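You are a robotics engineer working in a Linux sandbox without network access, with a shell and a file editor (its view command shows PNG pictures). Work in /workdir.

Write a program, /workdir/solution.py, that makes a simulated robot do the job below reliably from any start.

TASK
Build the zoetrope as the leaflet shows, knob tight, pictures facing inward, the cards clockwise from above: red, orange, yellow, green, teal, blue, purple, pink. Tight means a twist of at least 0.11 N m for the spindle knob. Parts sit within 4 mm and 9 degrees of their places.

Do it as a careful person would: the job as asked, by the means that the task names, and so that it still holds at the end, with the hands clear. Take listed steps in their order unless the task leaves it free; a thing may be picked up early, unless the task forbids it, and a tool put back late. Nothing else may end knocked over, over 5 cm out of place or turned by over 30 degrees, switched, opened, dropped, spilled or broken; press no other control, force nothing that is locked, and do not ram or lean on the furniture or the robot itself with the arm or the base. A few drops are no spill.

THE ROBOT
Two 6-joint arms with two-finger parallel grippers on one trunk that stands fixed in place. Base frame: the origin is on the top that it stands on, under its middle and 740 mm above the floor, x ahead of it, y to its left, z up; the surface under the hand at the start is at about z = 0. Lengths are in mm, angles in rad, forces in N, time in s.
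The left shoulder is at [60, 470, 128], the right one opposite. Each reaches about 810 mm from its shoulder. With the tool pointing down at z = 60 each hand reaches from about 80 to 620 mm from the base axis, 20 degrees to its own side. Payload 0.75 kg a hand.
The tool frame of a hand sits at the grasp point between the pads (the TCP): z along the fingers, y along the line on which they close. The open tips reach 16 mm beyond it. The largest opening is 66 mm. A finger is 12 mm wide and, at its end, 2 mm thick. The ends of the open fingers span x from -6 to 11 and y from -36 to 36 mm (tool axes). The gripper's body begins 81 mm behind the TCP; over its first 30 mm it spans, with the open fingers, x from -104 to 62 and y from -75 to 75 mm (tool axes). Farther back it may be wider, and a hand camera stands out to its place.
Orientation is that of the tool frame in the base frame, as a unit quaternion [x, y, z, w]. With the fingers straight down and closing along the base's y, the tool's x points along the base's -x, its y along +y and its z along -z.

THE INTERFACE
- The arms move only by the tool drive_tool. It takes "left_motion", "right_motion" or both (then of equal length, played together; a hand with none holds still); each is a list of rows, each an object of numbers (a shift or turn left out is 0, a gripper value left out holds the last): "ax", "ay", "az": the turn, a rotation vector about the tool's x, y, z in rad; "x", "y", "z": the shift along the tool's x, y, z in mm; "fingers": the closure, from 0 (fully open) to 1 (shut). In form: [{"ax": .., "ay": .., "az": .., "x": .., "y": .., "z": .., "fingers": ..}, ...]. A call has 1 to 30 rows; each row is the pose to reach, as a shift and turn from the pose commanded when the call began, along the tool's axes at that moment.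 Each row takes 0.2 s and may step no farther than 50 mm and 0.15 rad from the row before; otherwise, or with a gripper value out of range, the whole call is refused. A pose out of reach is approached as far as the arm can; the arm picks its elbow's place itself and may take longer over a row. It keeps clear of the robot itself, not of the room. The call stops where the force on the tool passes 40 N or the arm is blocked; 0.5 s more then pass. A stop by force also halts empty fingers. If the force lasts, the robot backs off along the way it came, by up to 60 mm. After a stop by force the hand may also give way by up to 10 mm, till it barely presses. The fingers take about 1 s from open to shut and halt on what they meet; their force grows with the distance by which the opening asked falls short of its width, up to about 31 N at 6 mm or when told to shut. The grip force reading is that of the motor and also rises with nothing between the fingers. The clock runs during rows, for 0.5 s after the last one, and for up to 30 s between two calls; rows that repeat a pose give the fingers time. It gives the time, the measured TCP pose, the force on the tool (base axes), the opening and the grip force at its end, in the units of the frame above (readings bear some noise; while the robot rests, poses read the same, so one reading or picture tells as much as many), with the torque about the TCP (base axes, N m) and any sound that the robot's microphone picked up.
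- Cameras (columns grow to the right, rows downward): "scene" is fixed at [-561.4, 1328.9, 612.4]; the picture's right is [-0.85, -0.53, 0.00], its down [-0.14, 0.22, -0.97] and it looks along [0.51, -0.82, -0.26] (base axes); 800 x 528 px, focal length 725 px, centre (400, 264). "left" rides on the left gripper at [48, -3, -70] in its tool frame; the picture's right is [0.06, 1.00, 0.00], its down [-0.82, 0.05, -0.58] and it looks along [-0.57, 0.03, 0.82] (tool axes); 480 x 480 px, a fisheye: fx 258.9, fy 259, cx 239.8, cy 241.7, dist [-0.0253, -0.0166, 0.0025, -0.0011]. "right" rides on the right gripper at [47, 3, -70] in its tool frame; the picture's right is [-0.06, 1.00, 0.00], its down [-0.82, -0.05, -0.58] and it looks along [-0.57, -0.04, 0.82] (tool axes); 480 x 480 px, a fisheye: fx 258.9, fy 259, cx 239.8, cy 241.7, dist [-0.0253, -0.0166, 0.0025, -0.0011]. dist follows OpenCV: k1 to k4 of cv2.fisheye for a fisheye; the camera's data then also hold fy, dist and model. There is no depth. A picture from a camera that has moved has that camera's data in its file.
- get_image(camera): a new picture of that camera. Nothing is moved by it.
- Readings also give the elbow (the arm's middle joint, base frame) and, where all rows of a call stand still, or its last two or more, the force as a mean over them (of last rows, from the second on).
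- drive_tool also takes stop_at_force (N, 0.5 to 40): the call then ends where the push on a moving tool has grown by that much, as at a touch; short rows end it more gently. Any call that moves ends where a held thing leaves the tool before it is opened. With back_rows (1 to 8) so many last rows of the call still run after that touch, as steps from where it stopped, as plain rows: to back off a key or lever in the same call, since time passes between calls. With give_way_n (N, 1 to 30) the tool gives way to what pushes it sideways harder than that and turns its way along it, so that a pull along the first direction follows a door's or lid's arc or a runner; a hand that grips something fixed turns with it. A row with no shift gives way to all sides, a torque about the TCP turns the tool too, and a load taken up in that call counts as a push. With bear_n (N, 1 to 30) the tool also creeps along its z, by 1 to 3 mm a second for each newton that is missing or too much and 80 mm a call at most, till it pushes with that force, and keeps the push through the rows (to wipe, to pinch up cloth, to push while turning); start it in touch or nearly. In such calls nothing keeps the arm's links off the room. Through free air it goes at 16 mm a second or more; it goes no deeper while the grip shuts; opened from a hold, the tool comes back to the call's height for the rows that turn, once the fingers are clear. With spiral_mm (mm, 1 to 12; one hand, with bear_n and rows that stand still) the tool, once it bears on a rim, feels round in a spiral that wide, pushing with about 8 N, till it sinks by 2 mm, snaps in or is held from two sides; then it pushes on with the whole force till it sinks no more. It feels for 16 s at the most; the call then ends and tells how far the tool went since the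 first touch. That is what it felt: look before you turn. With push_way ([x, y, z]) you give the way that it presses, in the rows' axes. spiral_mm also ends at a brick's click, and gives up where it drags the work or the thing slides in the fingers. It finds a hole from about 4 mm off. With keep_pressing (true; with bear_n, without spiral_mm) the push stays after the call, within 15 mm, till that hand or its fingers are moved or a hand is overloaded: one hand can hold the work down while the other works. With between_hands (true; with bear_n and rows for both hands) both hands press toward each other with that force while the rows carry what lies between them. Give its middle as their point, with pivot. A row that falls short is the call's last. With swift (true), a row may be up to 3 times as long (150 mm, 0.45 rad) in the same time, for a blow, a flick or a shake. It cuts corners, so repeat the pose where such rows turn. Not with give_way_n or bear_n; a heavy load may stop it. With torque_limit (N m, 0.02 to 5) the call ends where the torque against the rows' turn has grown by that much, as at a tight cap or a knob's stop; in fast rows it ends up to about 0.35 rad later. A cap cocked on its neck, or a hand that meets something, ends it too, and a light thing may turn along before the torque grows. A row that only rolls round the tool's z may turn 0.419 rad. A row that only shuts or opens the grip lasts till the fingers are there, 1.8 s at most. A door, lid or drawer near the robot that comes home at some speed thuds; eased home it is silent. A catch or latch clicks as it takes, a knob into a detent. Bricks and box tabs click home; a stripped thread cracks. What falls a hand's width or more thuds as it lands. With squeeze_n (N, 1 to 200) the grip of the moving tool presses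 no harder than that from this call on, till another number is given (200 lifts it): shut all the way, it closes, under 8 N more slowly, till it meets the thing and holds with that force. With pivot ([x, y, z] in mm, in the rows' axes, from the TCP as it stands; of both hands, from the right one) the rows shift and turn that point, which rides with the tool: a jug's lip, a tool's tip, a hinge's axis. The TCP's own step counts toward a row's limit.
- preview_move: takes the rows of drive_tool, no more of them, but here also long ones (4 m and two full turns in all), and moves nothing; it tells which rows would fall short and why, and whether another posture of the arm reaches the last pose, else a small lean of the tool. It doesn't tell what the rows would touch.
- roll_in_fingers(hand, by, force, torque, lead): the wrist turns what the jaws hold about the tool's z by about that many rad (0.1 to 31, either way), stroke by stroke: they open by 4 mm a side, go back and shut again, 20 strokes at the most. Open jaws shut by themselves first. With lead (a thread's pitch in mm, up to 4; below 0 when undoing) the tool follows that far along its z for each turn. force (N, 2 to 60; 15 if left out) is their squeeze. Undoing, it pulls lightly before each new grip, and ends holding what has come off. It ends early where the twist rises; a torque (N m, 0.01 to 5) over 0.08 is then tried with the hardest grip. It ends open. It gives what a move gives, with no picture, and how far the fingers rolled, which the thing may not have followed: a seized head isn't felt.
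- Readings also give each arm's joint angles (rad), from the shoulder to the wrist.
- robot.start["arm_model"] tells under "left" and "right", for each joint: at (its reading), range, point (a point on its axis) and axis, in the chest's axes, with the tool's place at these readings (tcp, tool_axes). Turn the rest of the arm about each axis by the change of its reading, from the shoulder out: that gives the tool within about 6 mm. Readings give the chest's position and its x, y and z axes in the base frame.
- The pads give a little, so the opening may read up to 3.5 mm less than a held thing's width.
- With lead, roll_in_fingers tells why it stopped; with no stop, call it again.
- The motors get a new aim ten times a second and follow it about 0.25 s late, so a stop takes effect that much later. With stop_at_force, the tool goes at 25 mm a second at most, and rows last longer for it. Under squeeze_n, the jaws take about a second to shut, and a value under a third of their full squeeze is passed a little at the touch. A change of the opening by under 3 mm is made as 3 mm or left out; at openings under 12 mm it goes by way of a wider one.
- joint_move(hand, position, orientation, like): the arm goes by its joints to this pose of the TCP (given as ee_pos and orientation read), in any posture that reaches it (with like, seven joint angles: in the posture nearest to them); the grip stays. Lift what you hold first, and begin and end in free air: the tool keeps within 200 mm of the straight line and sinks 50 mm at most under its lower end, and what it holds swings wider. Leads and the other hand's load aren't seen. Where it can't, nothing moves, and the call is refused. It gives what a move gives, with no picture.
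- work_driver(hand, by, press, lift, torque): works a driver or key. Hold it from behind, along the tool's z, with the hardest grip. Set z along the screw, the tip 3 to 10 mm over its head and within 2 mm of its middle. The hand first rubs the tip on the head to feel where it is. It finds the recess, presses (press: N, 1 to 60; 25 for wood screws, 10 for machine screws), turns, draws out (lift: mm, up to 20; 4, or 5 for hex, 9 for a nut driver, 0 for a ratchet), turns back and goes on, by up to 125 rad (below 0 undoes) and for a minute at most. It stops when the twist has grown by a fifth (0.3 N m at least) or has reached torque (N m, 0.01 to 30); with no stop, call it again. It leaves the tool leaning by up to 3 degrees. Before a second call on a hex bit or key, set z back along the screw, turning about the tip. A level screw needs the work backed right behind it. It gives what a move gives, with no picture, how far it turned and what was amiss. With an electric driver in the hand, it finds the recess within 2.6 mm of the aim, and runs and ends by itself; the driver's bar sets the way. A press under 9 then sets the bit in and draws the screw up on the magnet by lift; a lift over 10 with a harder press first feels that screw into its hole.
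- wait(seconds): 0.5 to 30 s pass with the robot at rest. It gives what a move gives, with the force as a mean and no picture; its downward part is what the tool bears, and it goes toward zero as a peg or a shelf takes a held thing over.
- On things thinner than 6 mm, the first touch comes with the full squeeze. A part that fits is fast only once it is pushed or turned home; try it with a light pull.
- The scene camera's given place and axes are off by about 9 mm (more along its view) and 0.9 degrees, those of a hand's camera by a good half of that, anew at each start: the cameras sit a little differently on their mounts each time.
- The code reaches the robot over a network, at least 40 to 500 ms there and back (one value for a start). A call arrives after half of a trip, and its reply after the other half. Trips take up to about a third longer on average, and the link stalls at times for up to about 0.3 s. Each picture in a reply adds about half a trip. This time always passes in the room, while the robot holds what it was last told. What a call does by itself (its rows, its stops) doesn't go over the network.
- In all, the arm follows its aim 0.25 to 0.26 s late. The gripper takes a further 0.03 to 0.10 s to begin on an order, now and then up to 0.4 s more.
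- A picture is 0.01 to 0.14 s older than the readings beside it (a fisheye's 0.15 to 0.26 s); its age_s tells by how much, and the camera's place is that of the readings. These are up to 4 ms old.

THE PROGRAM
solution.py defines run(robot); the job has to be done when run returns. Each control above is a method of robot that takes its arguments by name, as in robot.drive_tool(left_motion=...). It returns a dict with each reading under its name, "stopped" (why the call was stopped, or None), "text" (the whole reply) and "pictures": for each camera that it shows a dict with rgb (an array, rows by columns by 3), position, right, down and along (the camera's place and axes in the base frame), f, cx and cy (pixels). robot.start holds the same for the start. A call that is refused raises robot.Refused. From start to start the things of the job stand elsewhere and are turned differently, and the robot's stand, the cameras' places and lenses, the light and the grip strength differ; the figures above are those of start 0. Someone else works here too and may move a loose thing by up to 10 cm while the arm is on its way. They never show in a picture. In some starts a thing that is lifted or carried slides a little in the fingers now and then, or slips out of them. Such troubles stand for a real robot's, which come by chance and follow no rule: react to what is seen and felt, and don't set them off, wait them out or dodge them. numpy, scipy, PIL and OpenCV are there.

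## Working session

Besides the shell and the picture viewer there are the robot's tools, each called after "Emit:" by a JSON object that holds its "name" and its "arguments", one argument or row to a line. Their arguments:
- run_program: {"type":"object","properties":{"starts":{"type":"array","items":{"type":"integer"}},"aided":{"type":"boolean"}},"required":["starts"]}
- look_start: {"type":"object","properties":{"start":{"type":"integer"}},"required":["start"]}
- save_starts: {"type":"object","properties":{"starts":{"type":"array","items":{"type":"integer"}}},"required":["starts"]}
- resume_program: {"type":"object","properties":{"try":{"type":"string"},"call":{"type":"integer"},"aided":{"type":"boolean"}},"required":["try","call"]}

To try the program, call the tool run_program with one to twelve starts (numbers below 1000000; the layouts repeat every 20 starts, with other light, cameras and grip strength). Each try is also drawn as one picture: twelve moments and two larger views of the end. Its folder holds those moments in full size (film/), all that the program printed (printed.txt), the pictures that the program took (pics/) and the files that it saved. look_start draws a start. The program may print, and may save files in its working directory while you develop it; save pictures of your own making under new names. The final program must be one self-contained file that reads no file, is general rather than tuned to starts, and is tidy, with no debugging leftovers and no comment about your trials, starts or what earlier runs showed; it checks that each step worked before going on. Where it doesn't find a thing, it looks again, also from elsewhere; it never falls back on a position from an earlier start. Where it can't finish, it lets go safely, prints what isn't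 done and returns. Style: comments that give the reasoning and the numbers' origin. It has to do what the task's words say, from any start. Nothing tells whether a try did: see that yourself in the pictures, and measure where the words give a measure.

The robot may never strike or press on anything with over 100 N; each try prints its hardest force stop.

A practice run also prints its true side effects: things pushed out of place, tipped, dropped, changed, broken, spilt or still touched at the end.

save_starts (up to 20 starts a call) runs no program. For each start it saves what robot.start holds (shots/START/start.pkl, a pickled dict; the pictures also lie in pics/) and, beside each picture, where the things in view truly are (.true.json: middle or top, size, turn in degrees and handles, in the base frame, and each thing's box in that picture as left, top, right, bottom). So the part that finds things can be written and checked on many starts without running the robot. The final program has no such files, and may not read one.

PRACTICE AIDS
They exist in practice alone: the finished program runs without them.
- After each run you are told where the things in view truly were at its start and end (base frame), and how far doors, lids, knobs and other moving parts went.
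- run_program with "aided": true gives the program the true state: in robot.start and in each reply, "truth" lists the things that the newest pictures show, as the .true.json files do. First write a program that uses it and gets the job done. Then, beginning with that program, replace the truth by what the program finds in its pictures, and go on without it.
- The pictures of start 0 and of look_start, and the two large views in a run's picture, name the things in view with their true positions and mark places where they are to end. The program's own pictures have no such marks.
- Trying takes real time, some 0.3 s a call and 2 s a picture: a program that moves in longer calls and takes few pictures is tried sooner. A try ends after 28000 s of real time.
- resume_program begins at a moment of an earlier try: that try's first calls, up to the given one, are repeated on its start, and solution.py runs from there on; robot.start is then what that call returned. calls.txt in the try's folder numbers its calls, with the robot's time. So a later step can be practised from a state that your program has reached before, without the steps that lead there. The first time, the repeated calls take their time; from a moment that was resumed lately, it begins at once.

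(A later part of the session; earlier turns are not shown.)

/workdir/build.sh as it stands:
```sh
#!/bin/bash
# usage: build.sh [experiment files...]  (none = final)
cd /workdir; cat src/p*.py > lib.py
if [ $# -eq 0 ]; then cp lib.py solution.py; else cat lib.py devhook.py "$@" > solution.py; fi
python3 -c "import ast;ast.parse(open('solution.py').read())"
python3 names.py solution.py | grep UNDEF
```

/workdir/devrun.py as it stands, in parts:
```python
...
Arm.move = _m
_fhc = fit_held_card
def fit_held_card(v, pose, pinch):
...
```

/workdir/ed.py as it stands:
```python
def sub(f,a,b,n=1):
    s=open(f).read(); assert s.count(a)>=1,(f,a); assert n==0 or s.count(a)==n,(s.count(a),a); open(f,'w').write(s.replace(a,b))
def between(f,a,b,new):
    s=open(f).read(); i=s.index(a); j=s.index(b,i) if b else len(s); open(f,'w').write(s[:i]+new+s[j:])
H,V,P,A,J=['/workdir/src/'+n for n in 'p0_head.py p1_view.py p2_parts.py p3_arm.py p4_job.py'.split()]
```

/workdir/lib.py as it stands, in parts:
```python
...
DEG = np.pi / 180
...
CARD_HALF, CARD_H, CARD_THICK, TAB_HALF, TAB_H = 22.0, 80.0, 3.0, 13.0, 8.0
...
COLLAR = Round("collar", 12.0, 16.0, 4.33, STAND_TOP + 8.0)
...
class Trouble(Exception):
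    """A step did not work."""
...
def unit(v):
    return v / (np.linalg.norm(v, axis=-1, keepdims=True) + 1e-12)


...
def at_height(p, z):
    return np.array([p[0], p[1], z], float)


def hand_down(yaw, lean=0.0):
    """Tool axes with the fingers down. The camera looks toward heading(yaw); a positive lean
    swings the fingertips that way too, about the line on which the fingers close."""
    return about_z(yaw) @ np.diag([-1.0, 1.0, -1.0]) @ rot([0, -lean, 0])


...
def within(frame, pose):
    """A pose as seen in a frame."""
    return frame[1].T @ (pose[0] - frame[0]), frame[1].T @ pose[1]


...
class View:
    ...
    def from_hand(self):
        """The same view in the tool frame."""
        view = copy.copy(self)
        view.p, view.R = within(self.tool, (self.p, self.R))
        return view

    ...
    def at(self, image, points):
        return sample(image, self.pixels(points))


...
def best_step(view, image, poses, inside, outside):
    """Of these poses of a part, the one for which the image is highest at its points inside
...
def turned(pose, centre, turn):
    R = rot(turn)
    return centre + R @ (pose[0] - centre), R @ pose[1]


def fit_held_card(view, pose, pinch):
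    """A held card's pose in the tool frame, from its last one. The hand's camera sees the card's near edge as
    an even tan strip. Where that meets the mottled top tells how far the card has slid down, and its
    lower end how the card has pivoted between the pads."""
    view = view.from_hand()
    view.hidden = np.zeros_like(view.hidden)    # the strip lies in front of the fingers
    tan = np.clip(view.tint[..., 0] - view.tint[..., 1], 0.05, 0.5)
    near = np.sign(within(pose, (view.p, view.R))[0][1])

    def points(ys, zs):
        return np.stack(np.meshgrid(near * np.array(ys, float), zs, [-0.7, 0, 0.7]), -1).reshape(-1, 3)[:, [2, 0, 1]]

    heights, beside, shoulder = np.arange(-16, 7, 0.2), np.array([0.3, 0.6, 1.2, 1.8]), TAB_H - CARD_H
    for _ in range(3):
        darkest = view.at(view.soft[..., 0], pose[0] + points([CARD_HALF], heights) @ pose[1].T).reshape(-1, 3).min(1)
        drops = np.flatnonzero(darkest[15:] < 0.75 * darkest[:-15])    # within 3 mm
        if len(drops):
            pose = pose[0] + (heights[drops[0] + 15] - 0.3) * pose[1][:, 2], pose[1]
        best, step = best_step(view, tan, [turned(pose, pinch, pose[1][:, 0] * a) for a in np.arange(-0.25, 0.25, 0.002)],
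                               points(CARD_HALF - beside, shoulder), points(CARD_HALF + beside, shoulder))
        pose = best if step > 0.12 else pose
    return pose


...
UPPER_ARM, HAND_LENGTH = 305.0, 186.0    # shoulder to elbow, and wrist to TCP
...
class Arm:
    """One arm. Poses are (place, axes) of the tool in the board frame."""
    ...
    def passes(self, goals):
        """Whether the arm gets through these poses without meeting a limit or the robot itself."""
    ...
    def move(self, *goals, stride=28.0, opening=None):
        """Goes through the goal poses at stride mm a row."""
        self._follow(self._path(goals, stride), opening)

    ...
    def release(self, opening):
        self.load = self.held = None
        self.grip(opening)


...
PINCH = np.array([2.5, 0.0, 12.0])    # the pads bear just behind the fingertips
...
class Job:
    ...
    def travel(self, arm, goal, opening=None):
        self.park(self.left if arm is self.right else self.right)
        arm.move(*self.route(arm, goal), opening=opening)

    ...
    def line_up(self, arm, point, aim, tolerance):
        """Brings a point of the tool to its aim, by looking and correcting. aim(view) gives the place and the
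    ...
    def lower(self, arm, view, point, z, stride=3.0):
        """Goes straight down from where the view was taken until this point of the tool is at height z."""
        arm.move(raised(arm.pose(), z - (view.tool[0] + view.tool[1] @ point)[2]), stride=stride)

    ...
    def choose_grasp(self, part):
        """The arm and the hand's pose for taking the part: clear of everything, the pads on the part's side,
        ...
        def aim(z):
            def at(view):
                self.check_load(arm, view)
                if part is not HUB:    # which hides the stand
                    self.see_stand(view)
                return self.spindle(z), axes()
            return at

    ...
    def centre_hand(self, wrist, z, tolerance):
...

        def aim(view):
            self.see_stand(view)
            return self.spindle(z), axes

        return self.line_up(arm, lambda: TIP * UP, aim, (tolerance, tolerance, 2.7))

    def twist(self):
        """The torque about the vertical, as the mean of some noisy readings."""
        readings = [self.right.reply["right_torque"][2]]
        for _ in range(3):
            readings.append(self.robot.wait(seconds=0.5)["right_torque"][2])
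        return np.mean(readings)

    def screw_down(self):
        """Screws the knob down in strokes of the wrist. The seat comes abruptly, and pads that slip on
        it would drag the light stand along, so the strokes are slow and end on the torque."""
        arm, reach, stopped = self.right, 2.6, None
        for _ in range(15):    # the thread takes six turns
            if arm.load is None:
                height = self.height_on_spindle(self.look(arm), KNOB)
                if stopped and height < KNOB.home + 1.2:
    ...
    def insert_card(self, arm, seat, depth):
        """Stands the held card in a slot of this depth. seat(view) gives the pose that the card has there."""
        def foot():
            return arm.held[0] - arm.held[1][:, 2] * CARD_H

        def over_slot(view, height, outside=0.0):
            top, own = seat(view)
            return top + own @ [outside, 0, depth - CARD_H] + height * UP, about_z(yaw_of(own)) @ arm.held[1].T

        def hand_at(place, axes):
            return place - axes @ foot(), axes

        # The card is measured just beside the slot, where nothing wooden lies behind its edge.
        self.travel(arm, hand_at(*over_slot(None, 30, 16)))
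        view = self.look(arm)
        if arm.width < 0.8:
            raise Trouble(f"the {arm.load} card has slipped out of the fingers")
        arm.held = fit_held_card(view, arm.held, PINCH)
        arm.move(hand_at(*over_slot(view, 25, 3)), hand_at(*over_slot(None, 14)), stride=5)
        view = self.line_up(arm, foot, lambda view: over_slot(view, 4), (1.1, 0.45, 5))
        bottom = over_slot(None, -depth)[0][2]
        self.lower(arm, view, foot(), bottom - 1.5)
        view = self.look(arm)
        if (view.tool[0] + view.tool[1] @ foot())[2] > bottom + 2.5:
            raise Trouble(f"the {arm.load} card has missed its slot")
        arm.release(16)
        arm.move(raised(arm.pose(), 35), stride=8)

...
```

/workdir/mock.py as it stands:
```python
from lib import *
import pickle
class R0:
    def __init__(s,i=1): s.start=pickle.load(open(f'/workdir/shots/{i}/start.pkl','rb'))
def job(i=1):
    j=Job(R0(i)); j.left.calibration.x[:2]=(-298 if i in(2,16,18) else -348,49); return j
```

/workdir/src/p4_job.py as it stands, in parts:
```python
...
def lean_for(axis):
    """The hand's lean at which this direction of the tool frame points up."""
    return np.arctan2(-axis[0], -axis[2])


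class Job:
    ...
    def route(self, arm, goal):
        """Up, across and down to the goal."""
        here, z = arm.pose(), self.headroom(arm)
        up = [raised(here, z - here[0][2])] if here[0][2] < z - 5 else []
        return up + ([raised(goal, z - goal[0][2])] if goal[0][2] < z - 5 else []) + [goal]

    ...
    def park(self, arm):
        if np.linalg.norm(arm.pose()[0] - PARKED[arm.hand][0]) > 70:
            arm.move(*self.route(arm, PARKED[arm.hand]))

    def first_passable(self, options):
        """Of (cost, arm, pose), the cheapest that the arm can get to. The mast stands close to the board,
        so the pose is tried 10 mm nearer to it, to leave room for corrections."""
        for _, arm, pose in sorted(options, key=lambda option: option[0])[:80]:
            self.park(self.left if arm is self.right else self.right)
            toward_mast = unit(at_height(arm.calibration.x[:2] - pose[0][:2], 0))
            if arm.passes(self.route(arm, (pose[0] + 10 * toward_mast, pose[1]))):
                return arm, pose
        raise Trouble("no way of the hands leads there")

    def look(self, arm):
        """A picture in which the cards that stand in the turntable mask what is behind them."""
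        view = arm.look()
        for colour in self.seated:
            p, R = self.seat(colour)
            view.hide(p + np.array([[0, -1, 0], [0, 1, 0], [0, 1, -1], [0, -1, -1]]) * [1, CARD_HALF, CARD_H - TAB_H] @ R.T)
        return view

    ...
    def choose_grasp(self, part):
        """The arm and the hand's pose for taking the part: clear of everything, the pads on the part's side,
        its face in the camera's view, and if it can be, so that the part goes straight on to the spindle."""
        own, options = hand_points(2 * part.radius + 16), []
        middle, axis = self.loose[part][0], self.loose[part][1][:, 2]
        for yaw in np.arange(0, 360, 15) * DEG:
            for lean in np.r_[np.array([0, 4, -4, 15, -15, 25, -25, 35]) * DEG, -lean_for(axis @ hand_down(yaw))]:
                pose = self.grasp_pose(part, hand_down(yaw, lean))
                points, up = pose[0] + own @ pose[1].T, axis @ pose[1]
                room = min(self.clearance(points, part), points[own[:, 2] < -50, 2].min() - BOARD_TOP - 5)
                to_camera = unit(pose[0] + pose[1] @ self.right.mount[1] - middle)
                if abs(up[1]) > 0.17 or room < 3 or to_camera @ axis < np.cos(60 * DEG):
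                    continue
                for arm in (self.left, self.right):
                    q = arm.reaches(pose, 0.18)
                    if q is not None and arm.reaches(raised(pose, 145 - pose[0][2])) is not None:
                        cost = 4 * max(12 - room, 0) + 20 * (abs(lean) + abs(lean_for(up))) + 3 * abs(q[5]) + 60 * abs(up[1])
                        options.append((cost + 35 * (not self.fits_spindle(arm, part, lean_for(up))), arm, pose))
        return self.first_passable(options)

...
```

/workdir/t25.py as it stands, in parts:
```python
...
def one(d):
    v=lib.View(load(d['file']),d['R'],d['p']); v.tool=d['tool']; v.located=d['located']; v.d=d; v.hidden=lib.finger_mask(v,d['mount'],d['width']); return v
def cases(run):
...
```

View /workdir/v/a.png

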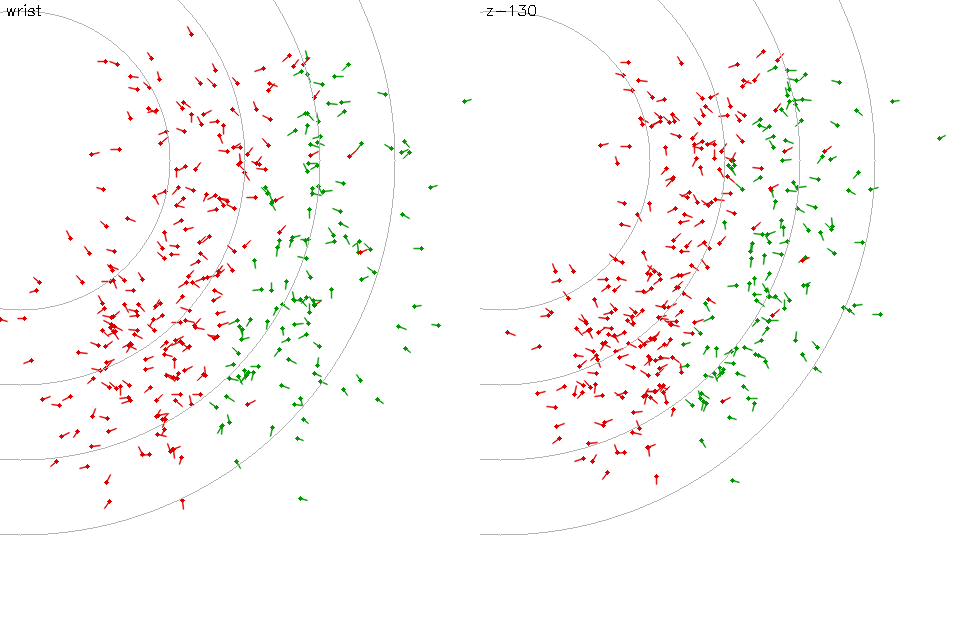

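```bash
cd /workdir && python3 - <<'EOF'
from ed import *
between(J,"    def first_passable(self, options):","    def look(self, arm):",'''    def first_passable(self, options):
        """Of (cost, arm, pose), the cheapest that the arm can get to. The mast stands close to the board, and the
        robot refuses most poses with the wrist within 175 mm of it, so those cost more. Each pose is tried 10 mm
        nearer to the mast, to leave room for corrections."""
        mast = self.right.calibration.x[:3]

        def cost(option):
            place, axes = option[2]
            return option[0] + max(0, 175 - np.linalg.norm((place - HAND_LENGTH * axes[:, 2] - mast)[:2])) / 2

        for _, arm, pose in sorted(options, key=cost):
            self.park(self.left if arm is self.right else self.right)
            if arm.passes(self.route(arm, (pose[0] + 10 * unit(at_height(mast - pose[0], 0)), pose[1]))):
                return arm, pose
        raise Trouble("no way of the hands leads there")

''')
sub(J,"for lean in np.r_[np.array([0, 4, -4, 15, -15, 25, -25, 35]) * DEG, -lean_for(axis @ hand_down(yaw))]:","for lean in np.unique([0, 4, -4, 15, -15, 25, -25, 35, -round(lean_for(axis @ hand_down(yaw)) / DEG)]) * DEG:")
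EOF
sed -n '/def first_passable/,/def look/p' src/p4_job.py | tail -8; grep -n "TROUBLE" runs/026_start6/log.txt; awk '/CHECKPOINT green/,/CHECKPOINT teal/' runs/026_start6/log.txt | awk '/insert_card left/,0' | cut -c1-190 | grep -v "see_stand" | head -70
```

```text
        for _, arm, pose in sorted(options, key=cost):
            self.park(self.left if arm is self.right else self.right)
            if arm.passes(self.route(arm, (pose[0] + 10 * unit(at_height(mast - pose[0], 0)), pose[1]))):
                return arm, pose
        raise Trouble("no way of the hands leads there")

    def look(self, arm):
631:  insert_card TROUBLE the green card has missed its slot
632:add_card TROUBLE the green card has missed its slot
  insert_card left  8.000 [call 551 t 722]
    move left ([ 64.3  56.5 152.2] R[ 16.6 -17.4 -46.3])  err [0.9 0.6 0. ]
    look left -> v136  [ 64.9  56.7 151.2][ 16.7 -17.5 -46.1]  w1.9 T:[ 68.  53. 118.] y-46 t0
    held card [-5.8  0.  -4.8] foot [25.6  0.  68.7]
    move left ([ 52.6  45.3 136.2] R[ 15.6 -16.2 -46.2]) 5 err [2.  0.9 1. ]
    line_up left   (1.100 0.450 5) [call 555 t 729]
      look left -> v137  [ 53.4  46.1 135.8][ 15.5 -16.2 -45.9]  w1.9 T:[56. 44. 96.] y-46 t2
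      move left ([ 52.7  45.1 126.2] R[ 15.6 -16.3 -46.3]) 3 err [0.9 0.8 2.1]
      look left -> v138  [ 52.9  45.7 127.3][ 15.3 -16.3 -46.1]  w1.9 T:[55. 43. 87.] y-46 t2
    line_up -> v138 
      move left ([ 52.6  45.4 112.7] R[ 15.4 -16.3 -46.1]) 3.0 err [ 1.5 -0.7  6.4]
    lower left v138 [25.6  0.  68.7] 39.330 -> None 
    look left -> v139  [ 53.6  44.  119.5][ 15.9 -16.9 -46.2]  w1.9 T:[56. 41. 80.] y-46 t1
  insert_card TROUBLE the green card has missed its slot
add_card TROUBLE the green card has missed its slot
recover  [call 563 t 735]
  move left ([ 53.9  44.3 149.6] R[ 15.9 -16.8 -46.2]) 6 err [-0.9 -0.3  0.9]
add_card green [call 564 t 737]
  insert_card left  8.000 [call 564 t 737]
    move left ([ 64.2  56.2 152.1] R[ 15.6 -16.3 -46.2])  err [ 2.2  0.4 -0.4]
    look left -> v140  [ 66.4  57.4 148.3][ 15.5 -15.9 -46. ]  w1.9 T:[ 69.  55. 108.] y-46 t2
    held card [-3.7  0.   0.7] foot [28.9  0.  73.8]
    move left ([ 52.9  44.7 141.9] R[ 16.  -17.  -46.8]) 5 err [-0.3  0.4  1.3]
    line_up left   (1.100 0.450 5) [call 568 t 742]
      look left -> v141  [ 52.2  45.1 142.8][ 16.2 -16.9 -46.5]  w1.9 T:[ 55.  42. 103.] y-46 t1
      move left ([ 53.   44.6 131.8] R[ 15.9 -17.1 -47. ]) 3 err [0.3 0.3 0.2]
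      look left -> v142  [ 52.6  44.7 131.3][ 15.6 -17.2 -47. ]  w1.9 T:[55. 42. 92.] y-47 t1
      look left -> v143  [ 53.1  44.6 132.5][ 15.7 -17.2 -47. ]  w1.9 T:[56. 42. 93.] y-47 t1
    line_up -> v143 
      move left ([ 53.3  44.7 117.8] R[ 15.8 -17.2 -47. ]) 3.0 err [ 0.2 -0.8  3.1]
    lower left v143 [28.9  0.  73.8] 39.109 -> None 
    look left -> v144  [ 53.4  44.4 120. ][ 16.  -17.1 -46.6]  w1.9 T:[56. 41. 80.] y-46 t1
    grip 16 -> 15.900 
    move left ([ 53.9  44.4 155.9] R[ 16.2 -17.2 -46.6]) 8 err [-0.3 -0.9 -0.3]
  see_ring -0.873 [call 581 t 753]
    move left ([-70. 370. 215.] R[  0.   0. -20.])  err [-0.5  0.1  0.6]
    move right ([ 25.9 -30.5 178.9] R[ -7.7   9.1 -50. ])  err [-0.2 -0.8 -1.3]
    look right -> v145  [ 25.8 -31.4 179.4][ -8.1   9.  -49.8]  w66.0 
  see_ring -> v145 
CHECKPOINT teal call 585 t 761.0
```

```bash
cd /workdir && python3 - <<'EOF'
from ed import *
s=open(P).read(); i=s.index("def fit_held_card(")
s=s[:i]+'''def near_edge(view, pose, across, heights):
    """Points on and beside the edge of a held card that faces the hand's camera, three over its thickness."""
    near = np.sign(within(pose, (view.p, view.R))[0][1])
    return np.stack(np.meshgrid(near * np.array(across, float), heights, [-0.7, 0, 0.7]), -1).reshape(-1, 3)[:, [2, 0, 1]]


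def follow_slide(view, pose):
    """A held card's pose in the tool frame, from its last one. Its near edge shows as an even tan strip;
    where that meets the mottled top tells how far the card has slid."""
    heights = np.arange(-16, 7, 0.2)
    strip = pose[0] + near_edge(view, pose, [CARD_HALF], heights) @ pose[1].T
    darkest = view.at(view.soft[..., 0], strip).reshape(-1, 3).min(1)
    drops = np.flatnonzero(darkest[15:] < 0.75 * darkest[:-15])    # within 3 mm
    return (pose[0] + (heights[drops[0] + 15] - 0.3) * pose[1][:, 2], pose[1]) if len(drops) else pose


def fit_held_card(view, pose, pinch):
    """Also follows how the card has pivoted between the pads, by the lower end of its edge."""
    tan = np.clip(view.tint[..., 0] - view.tint[..., 1], 0.05, 0.5)
    beside = np.array([0.3, 0.6, 1.2, 1.8])
    inside, outside = (near_edge(view, pose, CARD_HALF + s * beside, TAB_H - CARD_H) for s in (-1, 1))
    for _ in range(3):
        pose = follow_slide(view, pose)
        pivoted = [turned(pose, pinch, pose[1][:, 0] * angle) for angle in np.arange(-0.25, 0.25, 0.002)]
        best, step = best_step(view, tan, pivoted, inside, outside)
        pose = best if step > 0.12 else pose
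    return pose
'''
open(P,'w').write(s)
sub(V,'''        """The same view in the tool frame."""
        view = copy.copy(self)
''','''        """The same view in the tool frame, for what the fingers hold."""
        view = copy.copy(self)
''')
EOF
grep -n "from_hand" src/*.py; ./build.sh; cat > t35.py <<'EOF'
from t25 import *
E=[]
for run in sys.argv[1:]:
    for c,D,ids,prior,cen in cases(run):
        v=one(D[ids[0]]).from_hand(); v.hidden=np.zeros_like(v.hidden); f=fit_held_card(v,prior,PINCH); out=[]
        for i,ce in zip(ids,cen):
            g=follow_slide(one(D[i]).from_hand(),f); e=(((g[0]-40*g[1][:,2])-ce)@prior[1])[2]; out.append(e); E.append((e,((g[0]-f[0])@prior[1])[2]))
        if np.abs(out).max()>1.6: print(run,c,np.array(out))
E=np.array(E); print(len(E),E.mean(0),E.std(0),np.abs(E).max(0))
EOF
python3 t35.py 022_start{1,2,4,7,8} 026_start{0,6,10}
```

```text
src/p1_view.py:64:    def from_hand(self):
src/p4_job.py:267:        pose = fit_part([view.from_hand()], edges, arm.held, [2, 0.3, 3], [0, 0.1, 0], (8, 5, 3, 2))[0]
src/p4_job.py:269:            pose = fit_part([view.from_hand()], edges, arm.held, [1, 0.3, 2], 0, (5, 3, 2))[0]
022_start1 green [-0.9 -0.4 -1.6 -1.  -2.3 -0.6 -1.2 -1.7 -1.5 -1.4 -1.1]
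022_start8 green [0.7 1.2 1.2 1.8 1.7 1.6 1.6 1.9 2.1 1.1 1. ]
342 [0.3 0. ] [0.7 0.6] [2.3 5.7]
```

```bash
cd /workdir && python3 - <<'EOF'
from ed import *
sub(P,'''    tan = np.clip(view.tint[..., 0] - view.tint[..., 1], 0.05, 0.5)
    beside''','''    view.hidden = np.zeros_like(view.hidden)    # the edge lies in front of the fingers
    tan = np.clip(view.tint[..., 0] - view.tint[..., 1], 0.05, 0.5)
    beside''')
between(J,"        # The card is measured just beside the slot","        arm.release(16)",'''        def aim(view):
            if arm.width < 0.8:
                raise Trouble(f"the {arm.load} card has slipped out of the fingers")
            arm.held = follow_slide(view.from_hand(), arm.held)
            return over_slot(view, 4)

        # The card is measured just beside the slot, where nothing wooden lies behind its edge.
        self.travel(arm, hand_at(*over_slot(None, 30, 16)))
        view = self.look(arm)
        aim(view)
        arm.held = fit_held_card(view.from_hand(), arm.held, PINCH)
        arm.move(hand_at(*over_slot(None, 25, 3)), hand_at(*over_slot(None, 14)), stride=5)
        view = self.line_up(arm, foot, aim, (1.1, 0.45, 5))
        bottom = over_slot(None, -depth)[0][2]
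        self.lower(arm, view, foot(), bottom - 1.5)
        view = self.look(arm)
        aim(view)
        if (view.tool[0] + view.tool[1] @ foot())[2] > bottom + 3:
            raise Trouble(f"the {arm.load} card has missed its slot")
''')
EOF
sed -i 's/^_fhc = fit_held_card/_fs = follow_slide\ndef follow_slide(v, pose):\n    r = _fs(v, pose)\n    if np.linalg.norm(r[0] - pose[0]) > 2: log("  " * DEPTH[0] + "SLID", r[0] - pose[0])\n    return r\n_fhc = fit_held_card/' devrun.py
./build.sh devrun.py; python3 names.py lib.py all | tail -3; python3 - <<'EOF'
from mock import *
j=job(18); j.stand=(np.array([10.,0,25]),np.eye(3)); j.loose={COLLAR:(np.array([-188.,-33,8]),np.eye(3))}
n=[0]
def passes(s,g): 
    n[0]+=1; print(s.hand,g[-1][0].round(),np.degrees(np.r_[g[-1][1][0,2],g[-1][1][1,2]]).round()); return n[0]>6
Arm.passes=passes; Job.park=lambda s,a:None
j.choose_grasp(COLLAR)
EOF
```

```text
unused globals ['run', 'TAB_HALF']
unused methods []
unknown attrs set()
right [-196.  -28.   20.] [-4. 14.]
right [-196.  -28.   20.] [ 0. 15.]
right [-191.  -26.   18.] [-14.  -4.]
right [-196.  -28.   20.] [-7. 13.]
right [-191.  -27.   18.] [-15.   0.]
right [-196.  -28.   20.] [-10.  10.]
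right [-191.  -29.   18.] [-14.   4.]
```

Emit:
{"name": "run_program", "arguments": {
  "starts": [12,13,18,14,19,9],
  "aided": true
}}

```text
start 12: the program ran to its end; ended at 1522 s after 999 calls; force stops 0; side effects: none; picture: runs/028_start12/film.png
truly, at the start (base frame, mm): bearing collar middle [137.0, -70.0, 8.0], turned 68.0 degrees; slotted turntable middle [320.0, 271.0, 22.0], turned -171.0 degrees; red picture card middle [433.0, 161.0, 49.0], turned -90.0 degrees; orange picture card middle [348.0, -199.0, 49.0], turned -90.0 degrees; yellow picture card middle [433.0, -184.0, 49.0], turned -90.0 degrees; green picture card middle [433.0, 91.0, 49.0], turned -90.0 degrees; teal picture card middle [348.0, -284.0, 49.0], turned -90.0 degrees; blue picture card middle [433.0, -324.0, 49.0], turned -90.0 degrees; purple picture card middle [433.0, 231.0, 49.0], turned -90.0 degrees; pink picture card middle [433.0, -254.0, 49.0], turned -90.0 degrees; spindle knob middle [280.0, -53.0, 14.0], turned 98.0 degrees; spindle stand middle [358.0, -49.0, 45.0], turned -90.0 degrees; zoetrope kit board middle [348.0, -49.0, 13.0], turned -90.0 degrees; zoetrope leaflet middle [639.0, -21.0, 133.0], turned -98.0 degrees
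truly, at the end (base frame, mm): slotted turntable middle [358.0, -49.0, 56.0], turned 45.0 degrees; red picture card middle [358.0, -111.0, 81.0], turned 180.0 degrees; orange picture card middle [314.0, -93.0, 81.0], turned 135.0 degrees; yellow picture card middle [296.0, -49.0, 81.0], turned 89.0 degrees; green picture card middle [315.0, -5.0, 81.0], turned 45.0 degrees; teal picture card middle [359.0, 13.0, 81.0], turned 0.0 degrees; blue picture card middle [402.0, -5.0, 81.0], turned -45.0 degrees; purple picture card middle [420.0, -49.0, 81.0], turned -90.0 degrees; pink picture card middle [402.0, -93.0, 81.0], turned -135.0 degrees; spindle knob middle [358.0, -49.0, 79.0], turned 165.0 degrees; spindle stand middle [358.0, -49.0, 45.0], turned -90.0 degrees; zoetrope kit board middle [348.0, -49.0, 13.0], turned -90.0 degrees
The zoetrope is built.

start 13: the program ran to its end; ended at 1031 s after 752 calls; force stops 0; side effects: none; picture: runs/028_start13/film.png
truly, at the start (base frame, mm): bearing collar middle [129.0, -139.0, 8.0], turned 149.0 degrees; slotted turntable middle [286.0, 173.0, 22.0], turned 139.0 degrees; red picture card middle [433.0, 161.0, 49.0], turned -90.0 degrees; orange picture card middle [348.0, -199.0, 49.0], turned -90.0 degrees; yellow picture card middle [433.0, -184.0, 49.0], turned -90.0 degrees; green picture card middle [433.0, 91.0, 49.0], turned -90.0 degrees; teal picture card middle [348.0, -284.0, 49.0], turned -90.0 degrees; blue picture card middle [433.0, -324.0, 49.0], turned -90.0 degrees; purple picture card middle [433.0, 231.0, 49.0], turned -90.0 degrees; pink picture card middle [433.0, -254.0, 49.0], turned -90.0 degrees; spindle knob middle [282.0, -26.0, 14.0], turned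 12.0 degrees; spindle stand middle [358.0, -49.0, 45.0], turned -90.0 degrees; zoetrope kit board middle [348.0, -49.0, 13.0], turned -90.0 degrees; zoetrope leaflet middle [638.0, 54.0, 133.0], turned -94.0 degrees
truly, at the end (base frame, mm): slotted turntable middle [358.0, -49.0, 56.0], turned 1.0 degrees; red picture card middle [360.0, -111.0, 81.0], turned -179.0 degrees; orange picture card middle [316.0, -94.0, 81.0], turned 136.0 degrees; yellow picture card middle [298.0, -50.0, 81.0], turned 91.0 degrees; green picture card middle [316.0, -8.0, 81.0], turned 46.0 degrees; teal picture card middle [357.0, 10.0, 81.0], turned 1.0 degrees; blue picture card middle [401.0, -5.0, 81.0], turned -44.0 degrees; purple picture card middle [420.0, -48.0, 81.0], turned -88.0 degrees; pink picture card middle [403.0, -92.0, 81.0], turned -135.0 degrees; spindle knob middle [358.0, -49.0, 79.0], turned 80.0 degrees; spindle stand middle [358.0, -49.0, 45.0], turned -90.0 degrees; zoetrope kit board middle [348.0, -49.0, 13.0], turned -90.0 degrees
The zoetrope is built.

start 18: the program ran to its end; ended at 123 s after 88 calls; force stops 0; side effects: zoe disc is still touched; picture: runs/028_start18/film.png
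truly, at the start (base frame, mm): bearing collar middle [110.0, -82.0, 8.0], turned 85.0 degrees; slotted turntable middle [230.0, 240.0, 22.0], turned 72.0 degrees; red picture card middle [383.0, 161.0, 49.0], turned -90.0 degrees; orange picture card middle [298.0, -199.0, 49.0], turned -90.0 degrees; yellow picture card middle [383.0, -184.0, 49.0], turned -90.0 degrees; green picture card middle [383.0, 91.0, 49.0], turned -90.0 degrees; teal picture card middle [298.0, -284.0, 49.0], turned -90.0 degrees; blue picture card middle [383.0, -324.0, 49.0], turned -90.0 degrees; purple picture card middle [383.0, 231.0, 49.0], turned -90.0 degrees; pink picture card middle [383.0, -254.0, 49.0], turned -90.0 degrees; spindle knob middle [218.0, 54.0, 14.0], turned -87.0 degrees; spindle stand middle [308.0, -49.0, 45.0], turned -90.0 degrees; zoetrope kit board middle [298.0, -49.0, 13.0], turned -90.0 degrees; zoetrope leaflet middle [565.0, 61.0, 133.0], turned -88.0 degrees
truly, at the end (base frame, mm): bearing collar middle [307.0, -49.0, 33.0], turned 131.0 degrees; slotted turntable middle [229.0, 241.0, 142.0], turned 72.0 degrees; red picture card middle [383.0, 161.0, 49.0], turned -90.0 degrees; orange picture card middle [298.0, -199.0, 49.0], turned -90.0 degrees; yellow picture card middle [383.0, -184.0, 49.0], turned -90.0 degrees; green picture card middle [383.0, 91.0, 49.0], turned -90.0 degrees; teal picture card middle [298.0, -284.0, 49.0], turned -90.0 degrees; blue picture card middle [383.0, -324.0, 49.0], turned -90.0 degrees; purple picture card middle [383.0, 231.0, 49.0], turned -90.0 degrees; pink picture card middle [383.0, -254.0, 49.0], turned -90.0 degrees; spindle knob middle [218.0, 54.0, 14.0], turned -87.0 degrees; spindle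 stand middle [307.0, -50.0, 45.0], turned -90.0 degrees; zoetrope kit board middle [298.0, -49.0, 13.0], turned -90.0 degrees; zoetrope leaflet middle [565.0, 61.0, 133.0], turned -88.0 degrees
Stopped: no way of the hands leads there. Not done: turntable, knob, red card, orange card, yellow card, green card, teal card, blue card, purple card, pink card

start 14: the program ran to its end; ended at 1178 s after 736 calls; force stops 0; side effects: none; picture: runs/028_start14/film.png
truly, at the start (base frame, mm): bearing collar middle [209.0, -167.0, 12.0], turned 130.0 degrees; slotted turntable middle [275.0, 151.0, 22.0], turned 142.0 degrees; red picture card middle [433.0, 161.0, 49.0], turned -90.0 degrees; orange picture card middle [348.0, -199.0, 49.0], turned -90.0 degrees; yellow picture card middle [433.0, -184.0, 49.0], turned -90.0 degrees; green picture card middle [433.0, 91.0, 49.0], turned -90.0 degrees; teal picture card middle [348.0, -284.0, 49.0], turned -90.0 degrees; blue picture card middle [433.0, -324.0, 49.0], turned -90.0 degrees; purple picture card middle [433.0, 231.0, 49.0], turned -90.0 degrees; pink picture card middle [433.0, -254.0, 49.0], turned -90.0 degrees; spindle knob middle [297.0, -241.0, 14.0], turned -81.0 degrees; spindle stand middle [358.0, -49.0, 45.0], turned -90.0 degrees; zoetrope kit board middle [348.0, -49.0, 13.0], turned -90.0 degrees; zoetrope leaflet middle [611.0, -140.0, 133.0], turned -86.0 degrees
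truly, at the end (base frame, mm): slotted turntable middle [357.0, -49.0, 56.0], turned 0.0 degrees; red picture card middle [357.0, -108.0, 81.0], turned 180.0 degrees; orange picture card middle [313.0, -93.0, 81.0], turned 135.0 degrees; yellow picture card middle [298.0, -49.0, 81.0], turned 90.0 degrees; green picture card middle [314.0, -5.0, 81.0], turned 45.0 degrees; teal picture card middle [358.0, 13.0, 81.0], turned 0.0 degrees; blue picture card middle [401.0, -6.0, 81.0], turned -45.0 degrees; purple picture card middle [423.0, -49.0, 81.0], turned -90.0 degrees; pink picture card middle [399.0, -92.0, 81.0], turned -135.0 degrees; spindle knob middle [358.0, -49.0, 79.0], turned -20.0 degrees; spindle stand middle [358.0, -49.0, 45.0], turned -91.0 degrees; zoetrope kit board middle [348.0, -49.0, 13.0], turned -90.0 degrees; zoetrope leaflet middle [611.0, -140.0, 133.0], turned -86.0 degrees
The zoetrope is built.

start 19: the program ran to its end; ended at 1228 s after 808 calls; force stops 0; side effects: none; picture: runs/028_start19/film.png
truly, at the start (base frame, mm): bearing collar middle [168.0, -106.0, 8.0], turned 169.0 degrees; slotted turntable middle [327.0, 136.0, 22.0], turned -108.0 degrees; red picture card middle [433.0, 161.0, 49.0], turned -90.0 degrees; orange picture card middle [348.0, -199.0, 49.0], turned -90.0 degrees; yellow picture card middle [433.0, -184.0, 49.0], turned -90.0 degrees; green picture card middle [433.0, 91.0, 49.0], turned -90.0 degrees; teal picture card middle [348.0, -284.0, 49.0], turned -90.0 degrees; blue picture card middle [433.0, -324.0, 49.0], turned -90.0 degrees; purple picture card middle [433.0, 231.0, 49.0], turned -90.0 degrees; pink picture card middle [433.0, -254.0, 49.0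], turned -90.0 degrees; spindle knob middle [477.0, -140.0, 14.0], turned 11.0 degrees; spindle stand middle [358.0, -49.0, 45.0], turned -90.0 degrees; zoetrope kit board middle [348.0, -49.0, 13.0], turned -90.0 degrees; zoetrope leaflet middle [644.0, -135.0, 133.0], turned -100.0 degrees
truly, at the end (base frame, mm): slotted turntable middle [358.0, -49.0, 56.0], turned 90.0 degrees; red picture card middle [358.0, -111.0, 81.0], turned 180.0 degrees; orange picture card middle [314.0, -93.0, 81.0], turned 135.0 degrees; yellow picture card middle [299.0, -49.0, 81.0], turned 90.0 degrees; green picture card middle [314.0, -5.0, 81.0], turned 45.0 degrees; teal picture card middle [358.0, 13.0, 81.0], turned 0.0 degrees; blue picture card middle [402.0, -5.0, 81.0], turned -45.0 degrees; purple picture card middle [420.0, -49.0, 81.0], turned -91.0 degrees; pink picture card middle [402.0, -93.0, 81.0], turned -135.0 degrees; spindle knob middle [358.0, -49.0, 79.0], turned -103.0 degrees; spindle stand middle [358.0, -49.0, 45.0], turned -90.0 degrees; zoetrope kit board middle [348.0, -49.0, 13.0], turned -90.0 degrees; zoetrope leaflet middle [644.0, -135.0, 133.0], turned -100.0 degrees
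The zoetrope is built.

start 9: the program ran to its end; ended at 1230 s after 858 calls; force stops 0; side effects: none; picture: runs/028_start9/film.png
truly, at the start (base frame, mm): bearing collar middle [267.0, -125.0, 15.0], turned -107.0 degrees; slotted turntable middle [316.0, 120.0, 22.0], turned -46.0 degrees; red picture card middle [433.0, 161.0, 49.0], turned -90.0 degrees; orange picture card middle [348.0, -199.0, 49.0], turned -90.0 degrees; yellow picture card middle [433.0, -184.0, 49.0], turned -90.0 degrees; green picture card middle [433.0, 91.0, 49.0], turned -90.0 degrees; teal picture card middle [348.0, -284.0, 49.0], turned -90.0 degrees; blue picture card middle [433.0, -324.0, 49.0], turned -90.0 degrees; purple picture card middle [433.0, 231.0, 49.0], turned -90.0 degrees; pink picture card middle [433.0, -254.0, 49.0], turned -90.0 degrees; spindle knob middle [369.0, -336.0, 14.0], turned -87.0 degrees; spindle stand middle [358.0, -49.0, 45.0], turned -90.0 degrees; zoetrope kit board middle [348.0, -49.0, 13.0], turned -90.0 degrees; zoetrope leaflet middle [642.0, -71.0, 133.0], turned -101.0 degrees
truly, at the end (base frame, mm): slotted turntable middle [357.0, -50.0, 56.0], turned 179.0 degrees; red picture card middle [356.0, -111.0, 81.0], turned 179.0 degrees; orange picture card middle [312.0, -92.0, 81.0], turned 134.0 degrees; yellow picture card middle [295.0, -48.0, 81.0], turned 89.0 degrees; green picture card middle [314.0, -5.0, 81.0], turned 44.0 degrees; teal picture card middle [358.0, 13.0, 81.0], turned -1.0 degrees; blue picture card middle [402.0, -7.0, 81.0], turned -46.0 degrees; purple picture card middle [419.0, -51.0, 81.0], turned -92.0 degrees; pink picture card middle [399.0, -94.0, 81.0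], turned -136.0 degrees; spindle knob middle [357.0, -50.0, 79.0], turned 16.0 degrees; spindle stand middle [357.0, -50.0, 45.0], turned -90.0 degrees; zoetrope kit board middle [348.0, -49.0, 13.0], turned -90.0 degrees
The zoetrope is built.
```

```bash
cd /workdir; python3 sm.py 028; grep -c SLID runs/028_*/log.txt; awk '/CHECKPOINT turntable/,0' runs/028_start18/log.txt | cut -c1-190 | head -60
```

```text
028_start9  858 1230.1 227 | unloc 2 | ring no 0 | tw .11 .09 .13 .14 .14 .16 .17 .18 .18 .21 | knob 16 16 | cards -1/0 -0/0 0/0 0/0 1/0 0/0 0/0 -1/0
     ['the red card has missed its slot', 'the green card has missed its slot'] []
028_start12  999 1521.8 256 | unloc 0 | ring no 0 | tw .08 .08 .11 .12 .15 .14 .14 .17 .16 .17 .18 .20 | knob 164 165 | cards 0/0 0/0 0/0 -0/0 0/0 0/0 0/0 0/0
     ['the blue card has missed its slot', 'the blue card has missed its slot', 'the left hand does not come to rest where it should', 'the purple card has missed its slot'] []
028_start13  752 1030.9 181 | unloc 0 | ring no 0 | tw .02 .12 .13 .15 .15 .16 .15 .17 .17 .18 .18 .22 | knob 80 80 | cards 0/0 -0/0 -2/3 -3/5 -3/5 -0/0 0/0 0/0
028_start14  736 1178.1 192 | unloc 2 | ring no 0 | tw .03 .13 .19 .17 .18 .18 .20 | knob -20 -20 | cards -3/5 0/0 -3/4 -0/0 0/0 -0/0 4/5 -2/4
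028_start18  88 123.2 22 | unloc 0 | ring no 0 | tw  | knob -87 | cards 
     ['no way of the hands leads there', 'no way of the hands leads there', 'no way of the hands leads there', 'no way of the hands leads there', 'no way of the hands leads there', 'no way of the hands leads there'] []
028_start19  808 1228.0 215 | unloc 1 | ring no 0 | tw .02 .07 .16 .13 .19 .20 | knob -104 -103 | cards 0/0 0/0 -3/5 0/0 0/0 0/0 0/0 0/0
runs/028_start12/log.txt:3
runs/028_start13/log.txt:2
runs/028_start14/log.txt:3
runs/028_start18/log.txt:0
runs/028_start19/log.txt:5
runs/028_start9/log.txt:4
CHECKPOINT turntable call 69 t 88.6
KNOB T:[-80. 103.  14.] y-87 t0
mount turntable [call 69 t 89]
  pick turntable [call 69 t 89]
      move right ([ -70. -320.  215.] R[ 0.  0. 20.])  err [0.4 0.  0.4]
      passes (([-73.8 281.5 123. ] R[  2.8  -2.8 -45. ]) ([-73.8 281.5  38.5] R[  2.8  -2.8 -45. ])) -> True 
    choose_grasp turntable -> (left ([-66.8 288.6  38.5] R[  2.8  -2.8 -45. ])) 
    move left ([-66.8 288.6 128. ] R[  2.8  -2.8 -45. ])  err [-0.4 -0.   0.5]
    look left -> v20  [-67.3 288.1 128.5][  3.   -2.6 -45.3]  w46.2 
    sight v20 turntable -> ([-67.9 288.9  21.5] R[  0.3  -0.1 -17.8]) T:[-68. 289.  22.] y72 t0
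    move left ([-66.7 287.7  84.6] R[  2.8  -2.8 -45. ]) 14 err [-0.7  0.1 -0.1]
    look left -> v21  [-67.2 287.8  84.6][  2.8  -2.6 -45.1]  w46.2 
    sight v21 turntable -> ([-67.9 288.9  21.7] R[  0.3  -0.1 -17.8]) T:[-68. 289.  22.] y72 t0
    move left ([-66.7 287.8  59.9] R[  2.8  -2.8 -45. ]) 6 err [-0.9  0.2 -0.5]
    look left -> v22  [-67.2 287.4  59.8][  2.7  -2.5 -44.9]  w46.2 
    sight v22 turntable -> ([-67.9 289.   21.7] R[  0.3  -0.1 -17.8]) T:[-68. 289.  22.] y72 t0
    move left ([-66.7 287.8  39.9] R[  2.8  -2.8 -45. ]) 4 err [ 0.3  0.7 -0.4]
    look left -> v23  [-66.4 288.5  39.5][  2.7  -2.7 -45.1]  w46.2 
    sight v23 turntable -> ([-67.9 289.   21.8] R[  0.3  -0.1 -17.7]) T:[-68. 289.  22.] y72 t0
      grip 0 15 -> 28.800 
      move left ([-66.5 288.4  69.4] R[  2.7  -2.7 -45.1]) 8 err [-1.  -0.2 -0.1]
    close_on left turntable v23 -> True 
  pick -> left 
  set_down left [call 85 t 113]
  set_down TROUBLE no way of the hands leads there
mount TROUBLE no way of the hands leads there
recover  [call 85 t 113]
  move left ([-67.5 288.2  99.3] R[  2.5  -2.9 -45.4]) 6 err [-0.2  0.9 -0.2]
mount turntable [call 86 t 116]
  set_down left [call 86 t 116]
  set_down TROUBLE no way of the hands leads there
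mount TROUBLE no way of the hands leads there
recover  [call 86 t 116]
  move left ([-67.7 289.2 129.2] R[  2.7  -2.9 -45.3]) 6 err [0.1 0.3 0.3]
mount turntable [call 87 t 120]
  set_down left [call 87 t 120]
  set_down TROUBLE no way of the hands leads there
mount TROUBLE no way of the hands leads there
recover  [call 87 t 120]
  move left ([-67.7 289.5 159.4] R[  2.8  -3.  -45.1]) 6 err [-0.3 -0.4  0.3]
mount turntable [call 88 t 123]
  set_down left [call 88 t 123]
  set_down TROUBLE no way of the hands leads there
mount TROUBLE no way of the hands leads there
recover  [call 88 t 123]
mount turntable [call 88 t 123]
  set_down left [call 88 t 123]
  set_down TROUBLE no way of the hands leads there
mount TROUBLE no way of the hands leads there
recover  [call 88 t 123]
mount turntable [call 88 t 123]
  set_down left [call 88 t 123]
  set_down TROUBLE no way of the hands leads there
mount TROUBLE no way of the hands leads there
recover  [call 88 t 123]
set_down left [call 88 t 123]
set_down TROUBLE no way of the hands leads there
recover  [call 88 t 123]
set_down left [call 88 t 123]
set_down TROUBLE no way of the hands leads there
```

```bash
cd /workdir && for r in 9 12; do echo "=== $r"; grep -B7 "insert_card TROUBLE" runs/028_start$r/log.txt | grep -v "see_stand" | cut -c1-170; done; for r in 13 14 19; do echo == $r; grep -B1 -A0 SLID runs/028_start$r/log.txt | cut -c1-150; done
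```

```text
=== 9
      look left -> v86  [ 54.4  42.3 133.8][ 16.9 -17.1 -45.9]  w1.9 T:[55. 42. 97.] y-46 t0
    line_up -> v86 
      move left ([ 54.5  42.5 116.1] R[ 16.8 -17.1 -45.8]) 3.0 err [ 2.1 -1.6  5.3]
    lower left v86 [31.2  0.  70.6] 39.113 -> None 
    look left -> v87  [ 55.5  40.1 122.2][ 17.2 -17.4 -46.4]  w1.9 T:[56. 40. 85.] y-47 t1
  insert_card TROUBLE the red card has missed its slot
--
      look left -> v145  [ 51.4  43.9 130.5][ 16.7 -16.4 -45.9]  w1.9 T:[53. 41. 98.] y-46 t1
    line_up -> v145 
      move left ([ 51.7  43.9 112.6] R[ 16.7 -16.4 -45.9]) 3.0 err [ 2.  -2.9  6.4]
    lower left v145 [26.5  0.  68.4] 39.195 -> None 
    look left -> v146  [ 54.   40.2 120.6][ 17.  -17.  -46.1]  w1.9 T:[56. 38. 87.] y-46 t1
  insert_card TROUBLE the green card has missed its slot
=== 12
      look right -> v171  [ 53.4 -45.2 132. ][16.6 16.5 45.5]  w1.7 T:[ 55. -44.  99.] y-135 t1
    line_up -> v171 
      move right ([ 53.6 -45.4 113.9] R[16.6 16.6 45.5]) 3.0 err [2.2 2.  5.3]
    lower right v171 [28.   0.  68.9] 39.779 -> None 
    look right -> v172  [ 56.4 -43.5 120.2][17.1 17.4 45.9]  w1.7 T:[ 58. -42.  87.] y-134 t0
  insert_card TROUBLE the blue card has missed its slot
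--
      look right -> v176  [ 55.6 -42.2 127.6][15.7 18.  48.5]  w1.7 T:[ 57. -41.  94.] y-132 t1
    line_up -> v176 
      move right ([ 55.5 -42.1 112.7] R[15.6 18.1 48.5]) 3.0 err [1.9 1.9 5.5]
    lower right v176 [27.9  0.  68.7] 38.571 -> None 
    look right -> v177  [ 57.3 -40.1 118.5][15.9 18.6 48.9]  w1.7 T:[ 59. -38.  85.] y-131 t0
  insert_card TROUBLE the blue card has missed its slot
--
      look left -> v213  [ 50.8  45.  126.9][ 15.9 -15.6 -44.8]  w1.7 T:[52. 44. 93.] y-45 t1
      look left -> v214  [ 48.8  45.9 124.9][ 16.2 -14.9 -43.7]  w1.7 T:[50. 45. 91.] y-44 t1
      look left -> v215  [ 48.2  45.8 124.3][ 17.  -14.4 -42.5]  w1.7 T:[50. 45. 91.] y-42 t1
    line_up TROUBLE the left hand does not come to rest where it should
  insert_card TROUBLE the left hand does not come to rest where it should
--
      look left -> v222  [ 50.   46.7 123.8][ 16.3 -15.1 -43.2]  w1.7 T:[51. 45. 90.] y-43 t1
    line_up -> v222 
      move left ([ 50.   46.7 112. ] R[ 16.3 -15.1 -43.2]) 3.0 err [-0.1 -1.3  7.8]
    lower left v222 [26.3  0.  68.6] 38.864 -> None 
    look left -> v223  [ 49.8  45.4 120.4][ 17.4 -16.  -43.7]  w1.7 T:[52. 44. 87.] y-44 t1
  insert_card TROUBLE the purple card has missed its slot
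== 13
    look left -> v124  [ 51.3  43.6 113.5][ 16.2 -15.6 -45.7]  w1.9 T:[54. 42. 80.] y-46 t1
    SLID [3.3 0.  8. ]
--
    look right -> v181  [ 53.8 -44.2 114. ][16.5 16.6 45.2]  w1.9 T:[ 56. -43.  80.] y-135 t1
    SLID [3.4 0.  7.8]
== 14
      look left -> v124  [ 49.7  43.3 121.1][ 15.1 -16.3 -47. ]  w2.0 T:[50. 42. 89.] y-47 t1
      SLID [ 5.2  0.  12.2]
--
      look left -> v171  [ 48.4  46.8 119.3][ 16.6 -16.1 -45. ]  w2.0 T:[49. 46. 87.] y-45 t0
      SLID [4.3 0.  9.6]
--
      look left -> v174  [ 47.7  42.3 132.4][ 17.7 -15.8 -44.7]  w2.0 T:[ 49.  42. 100.] y-45 t1
      SLID [ 5.5  0.  12.1]
== 19
    look right -> v96  [ 64.2 -57.  152.3][17.4 17.2 44.6]  w2.0 T:[ 64. -57. 120.] y-135 t0
    SLID [1.2 0.  2.6]
--
    look left -> v137  [ 52.8  44.4 115.4][ 16.3 -16.3 -45.4]  w2.0 T:[54. 43. 80.] y-45 t1
    SLID [3.9 0.  8.9]
--
    look right -> v157  [ 65.4 -56.4 152.8][17.8 17.8 45.6]  w2.0 T:[ 67. -55. 116.] y-135 t0
    SLID [1.3 0.  2.6]
--
    look right -> v175  [ 67.  -60.1 151.2][17.2 17.3 45.5]  w2.0 T:[ 69. -58. 114.] y-135 t0
    SLID [1.7 0.  3.5]
--
    look right -> v215  [ 51.2 -46.5 113.3][17.4 17.5 44.9]  w2.0 T:[ 54. -44.  79.] y-135 t0
    SLID [ 5.1  0.  11.4]
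```

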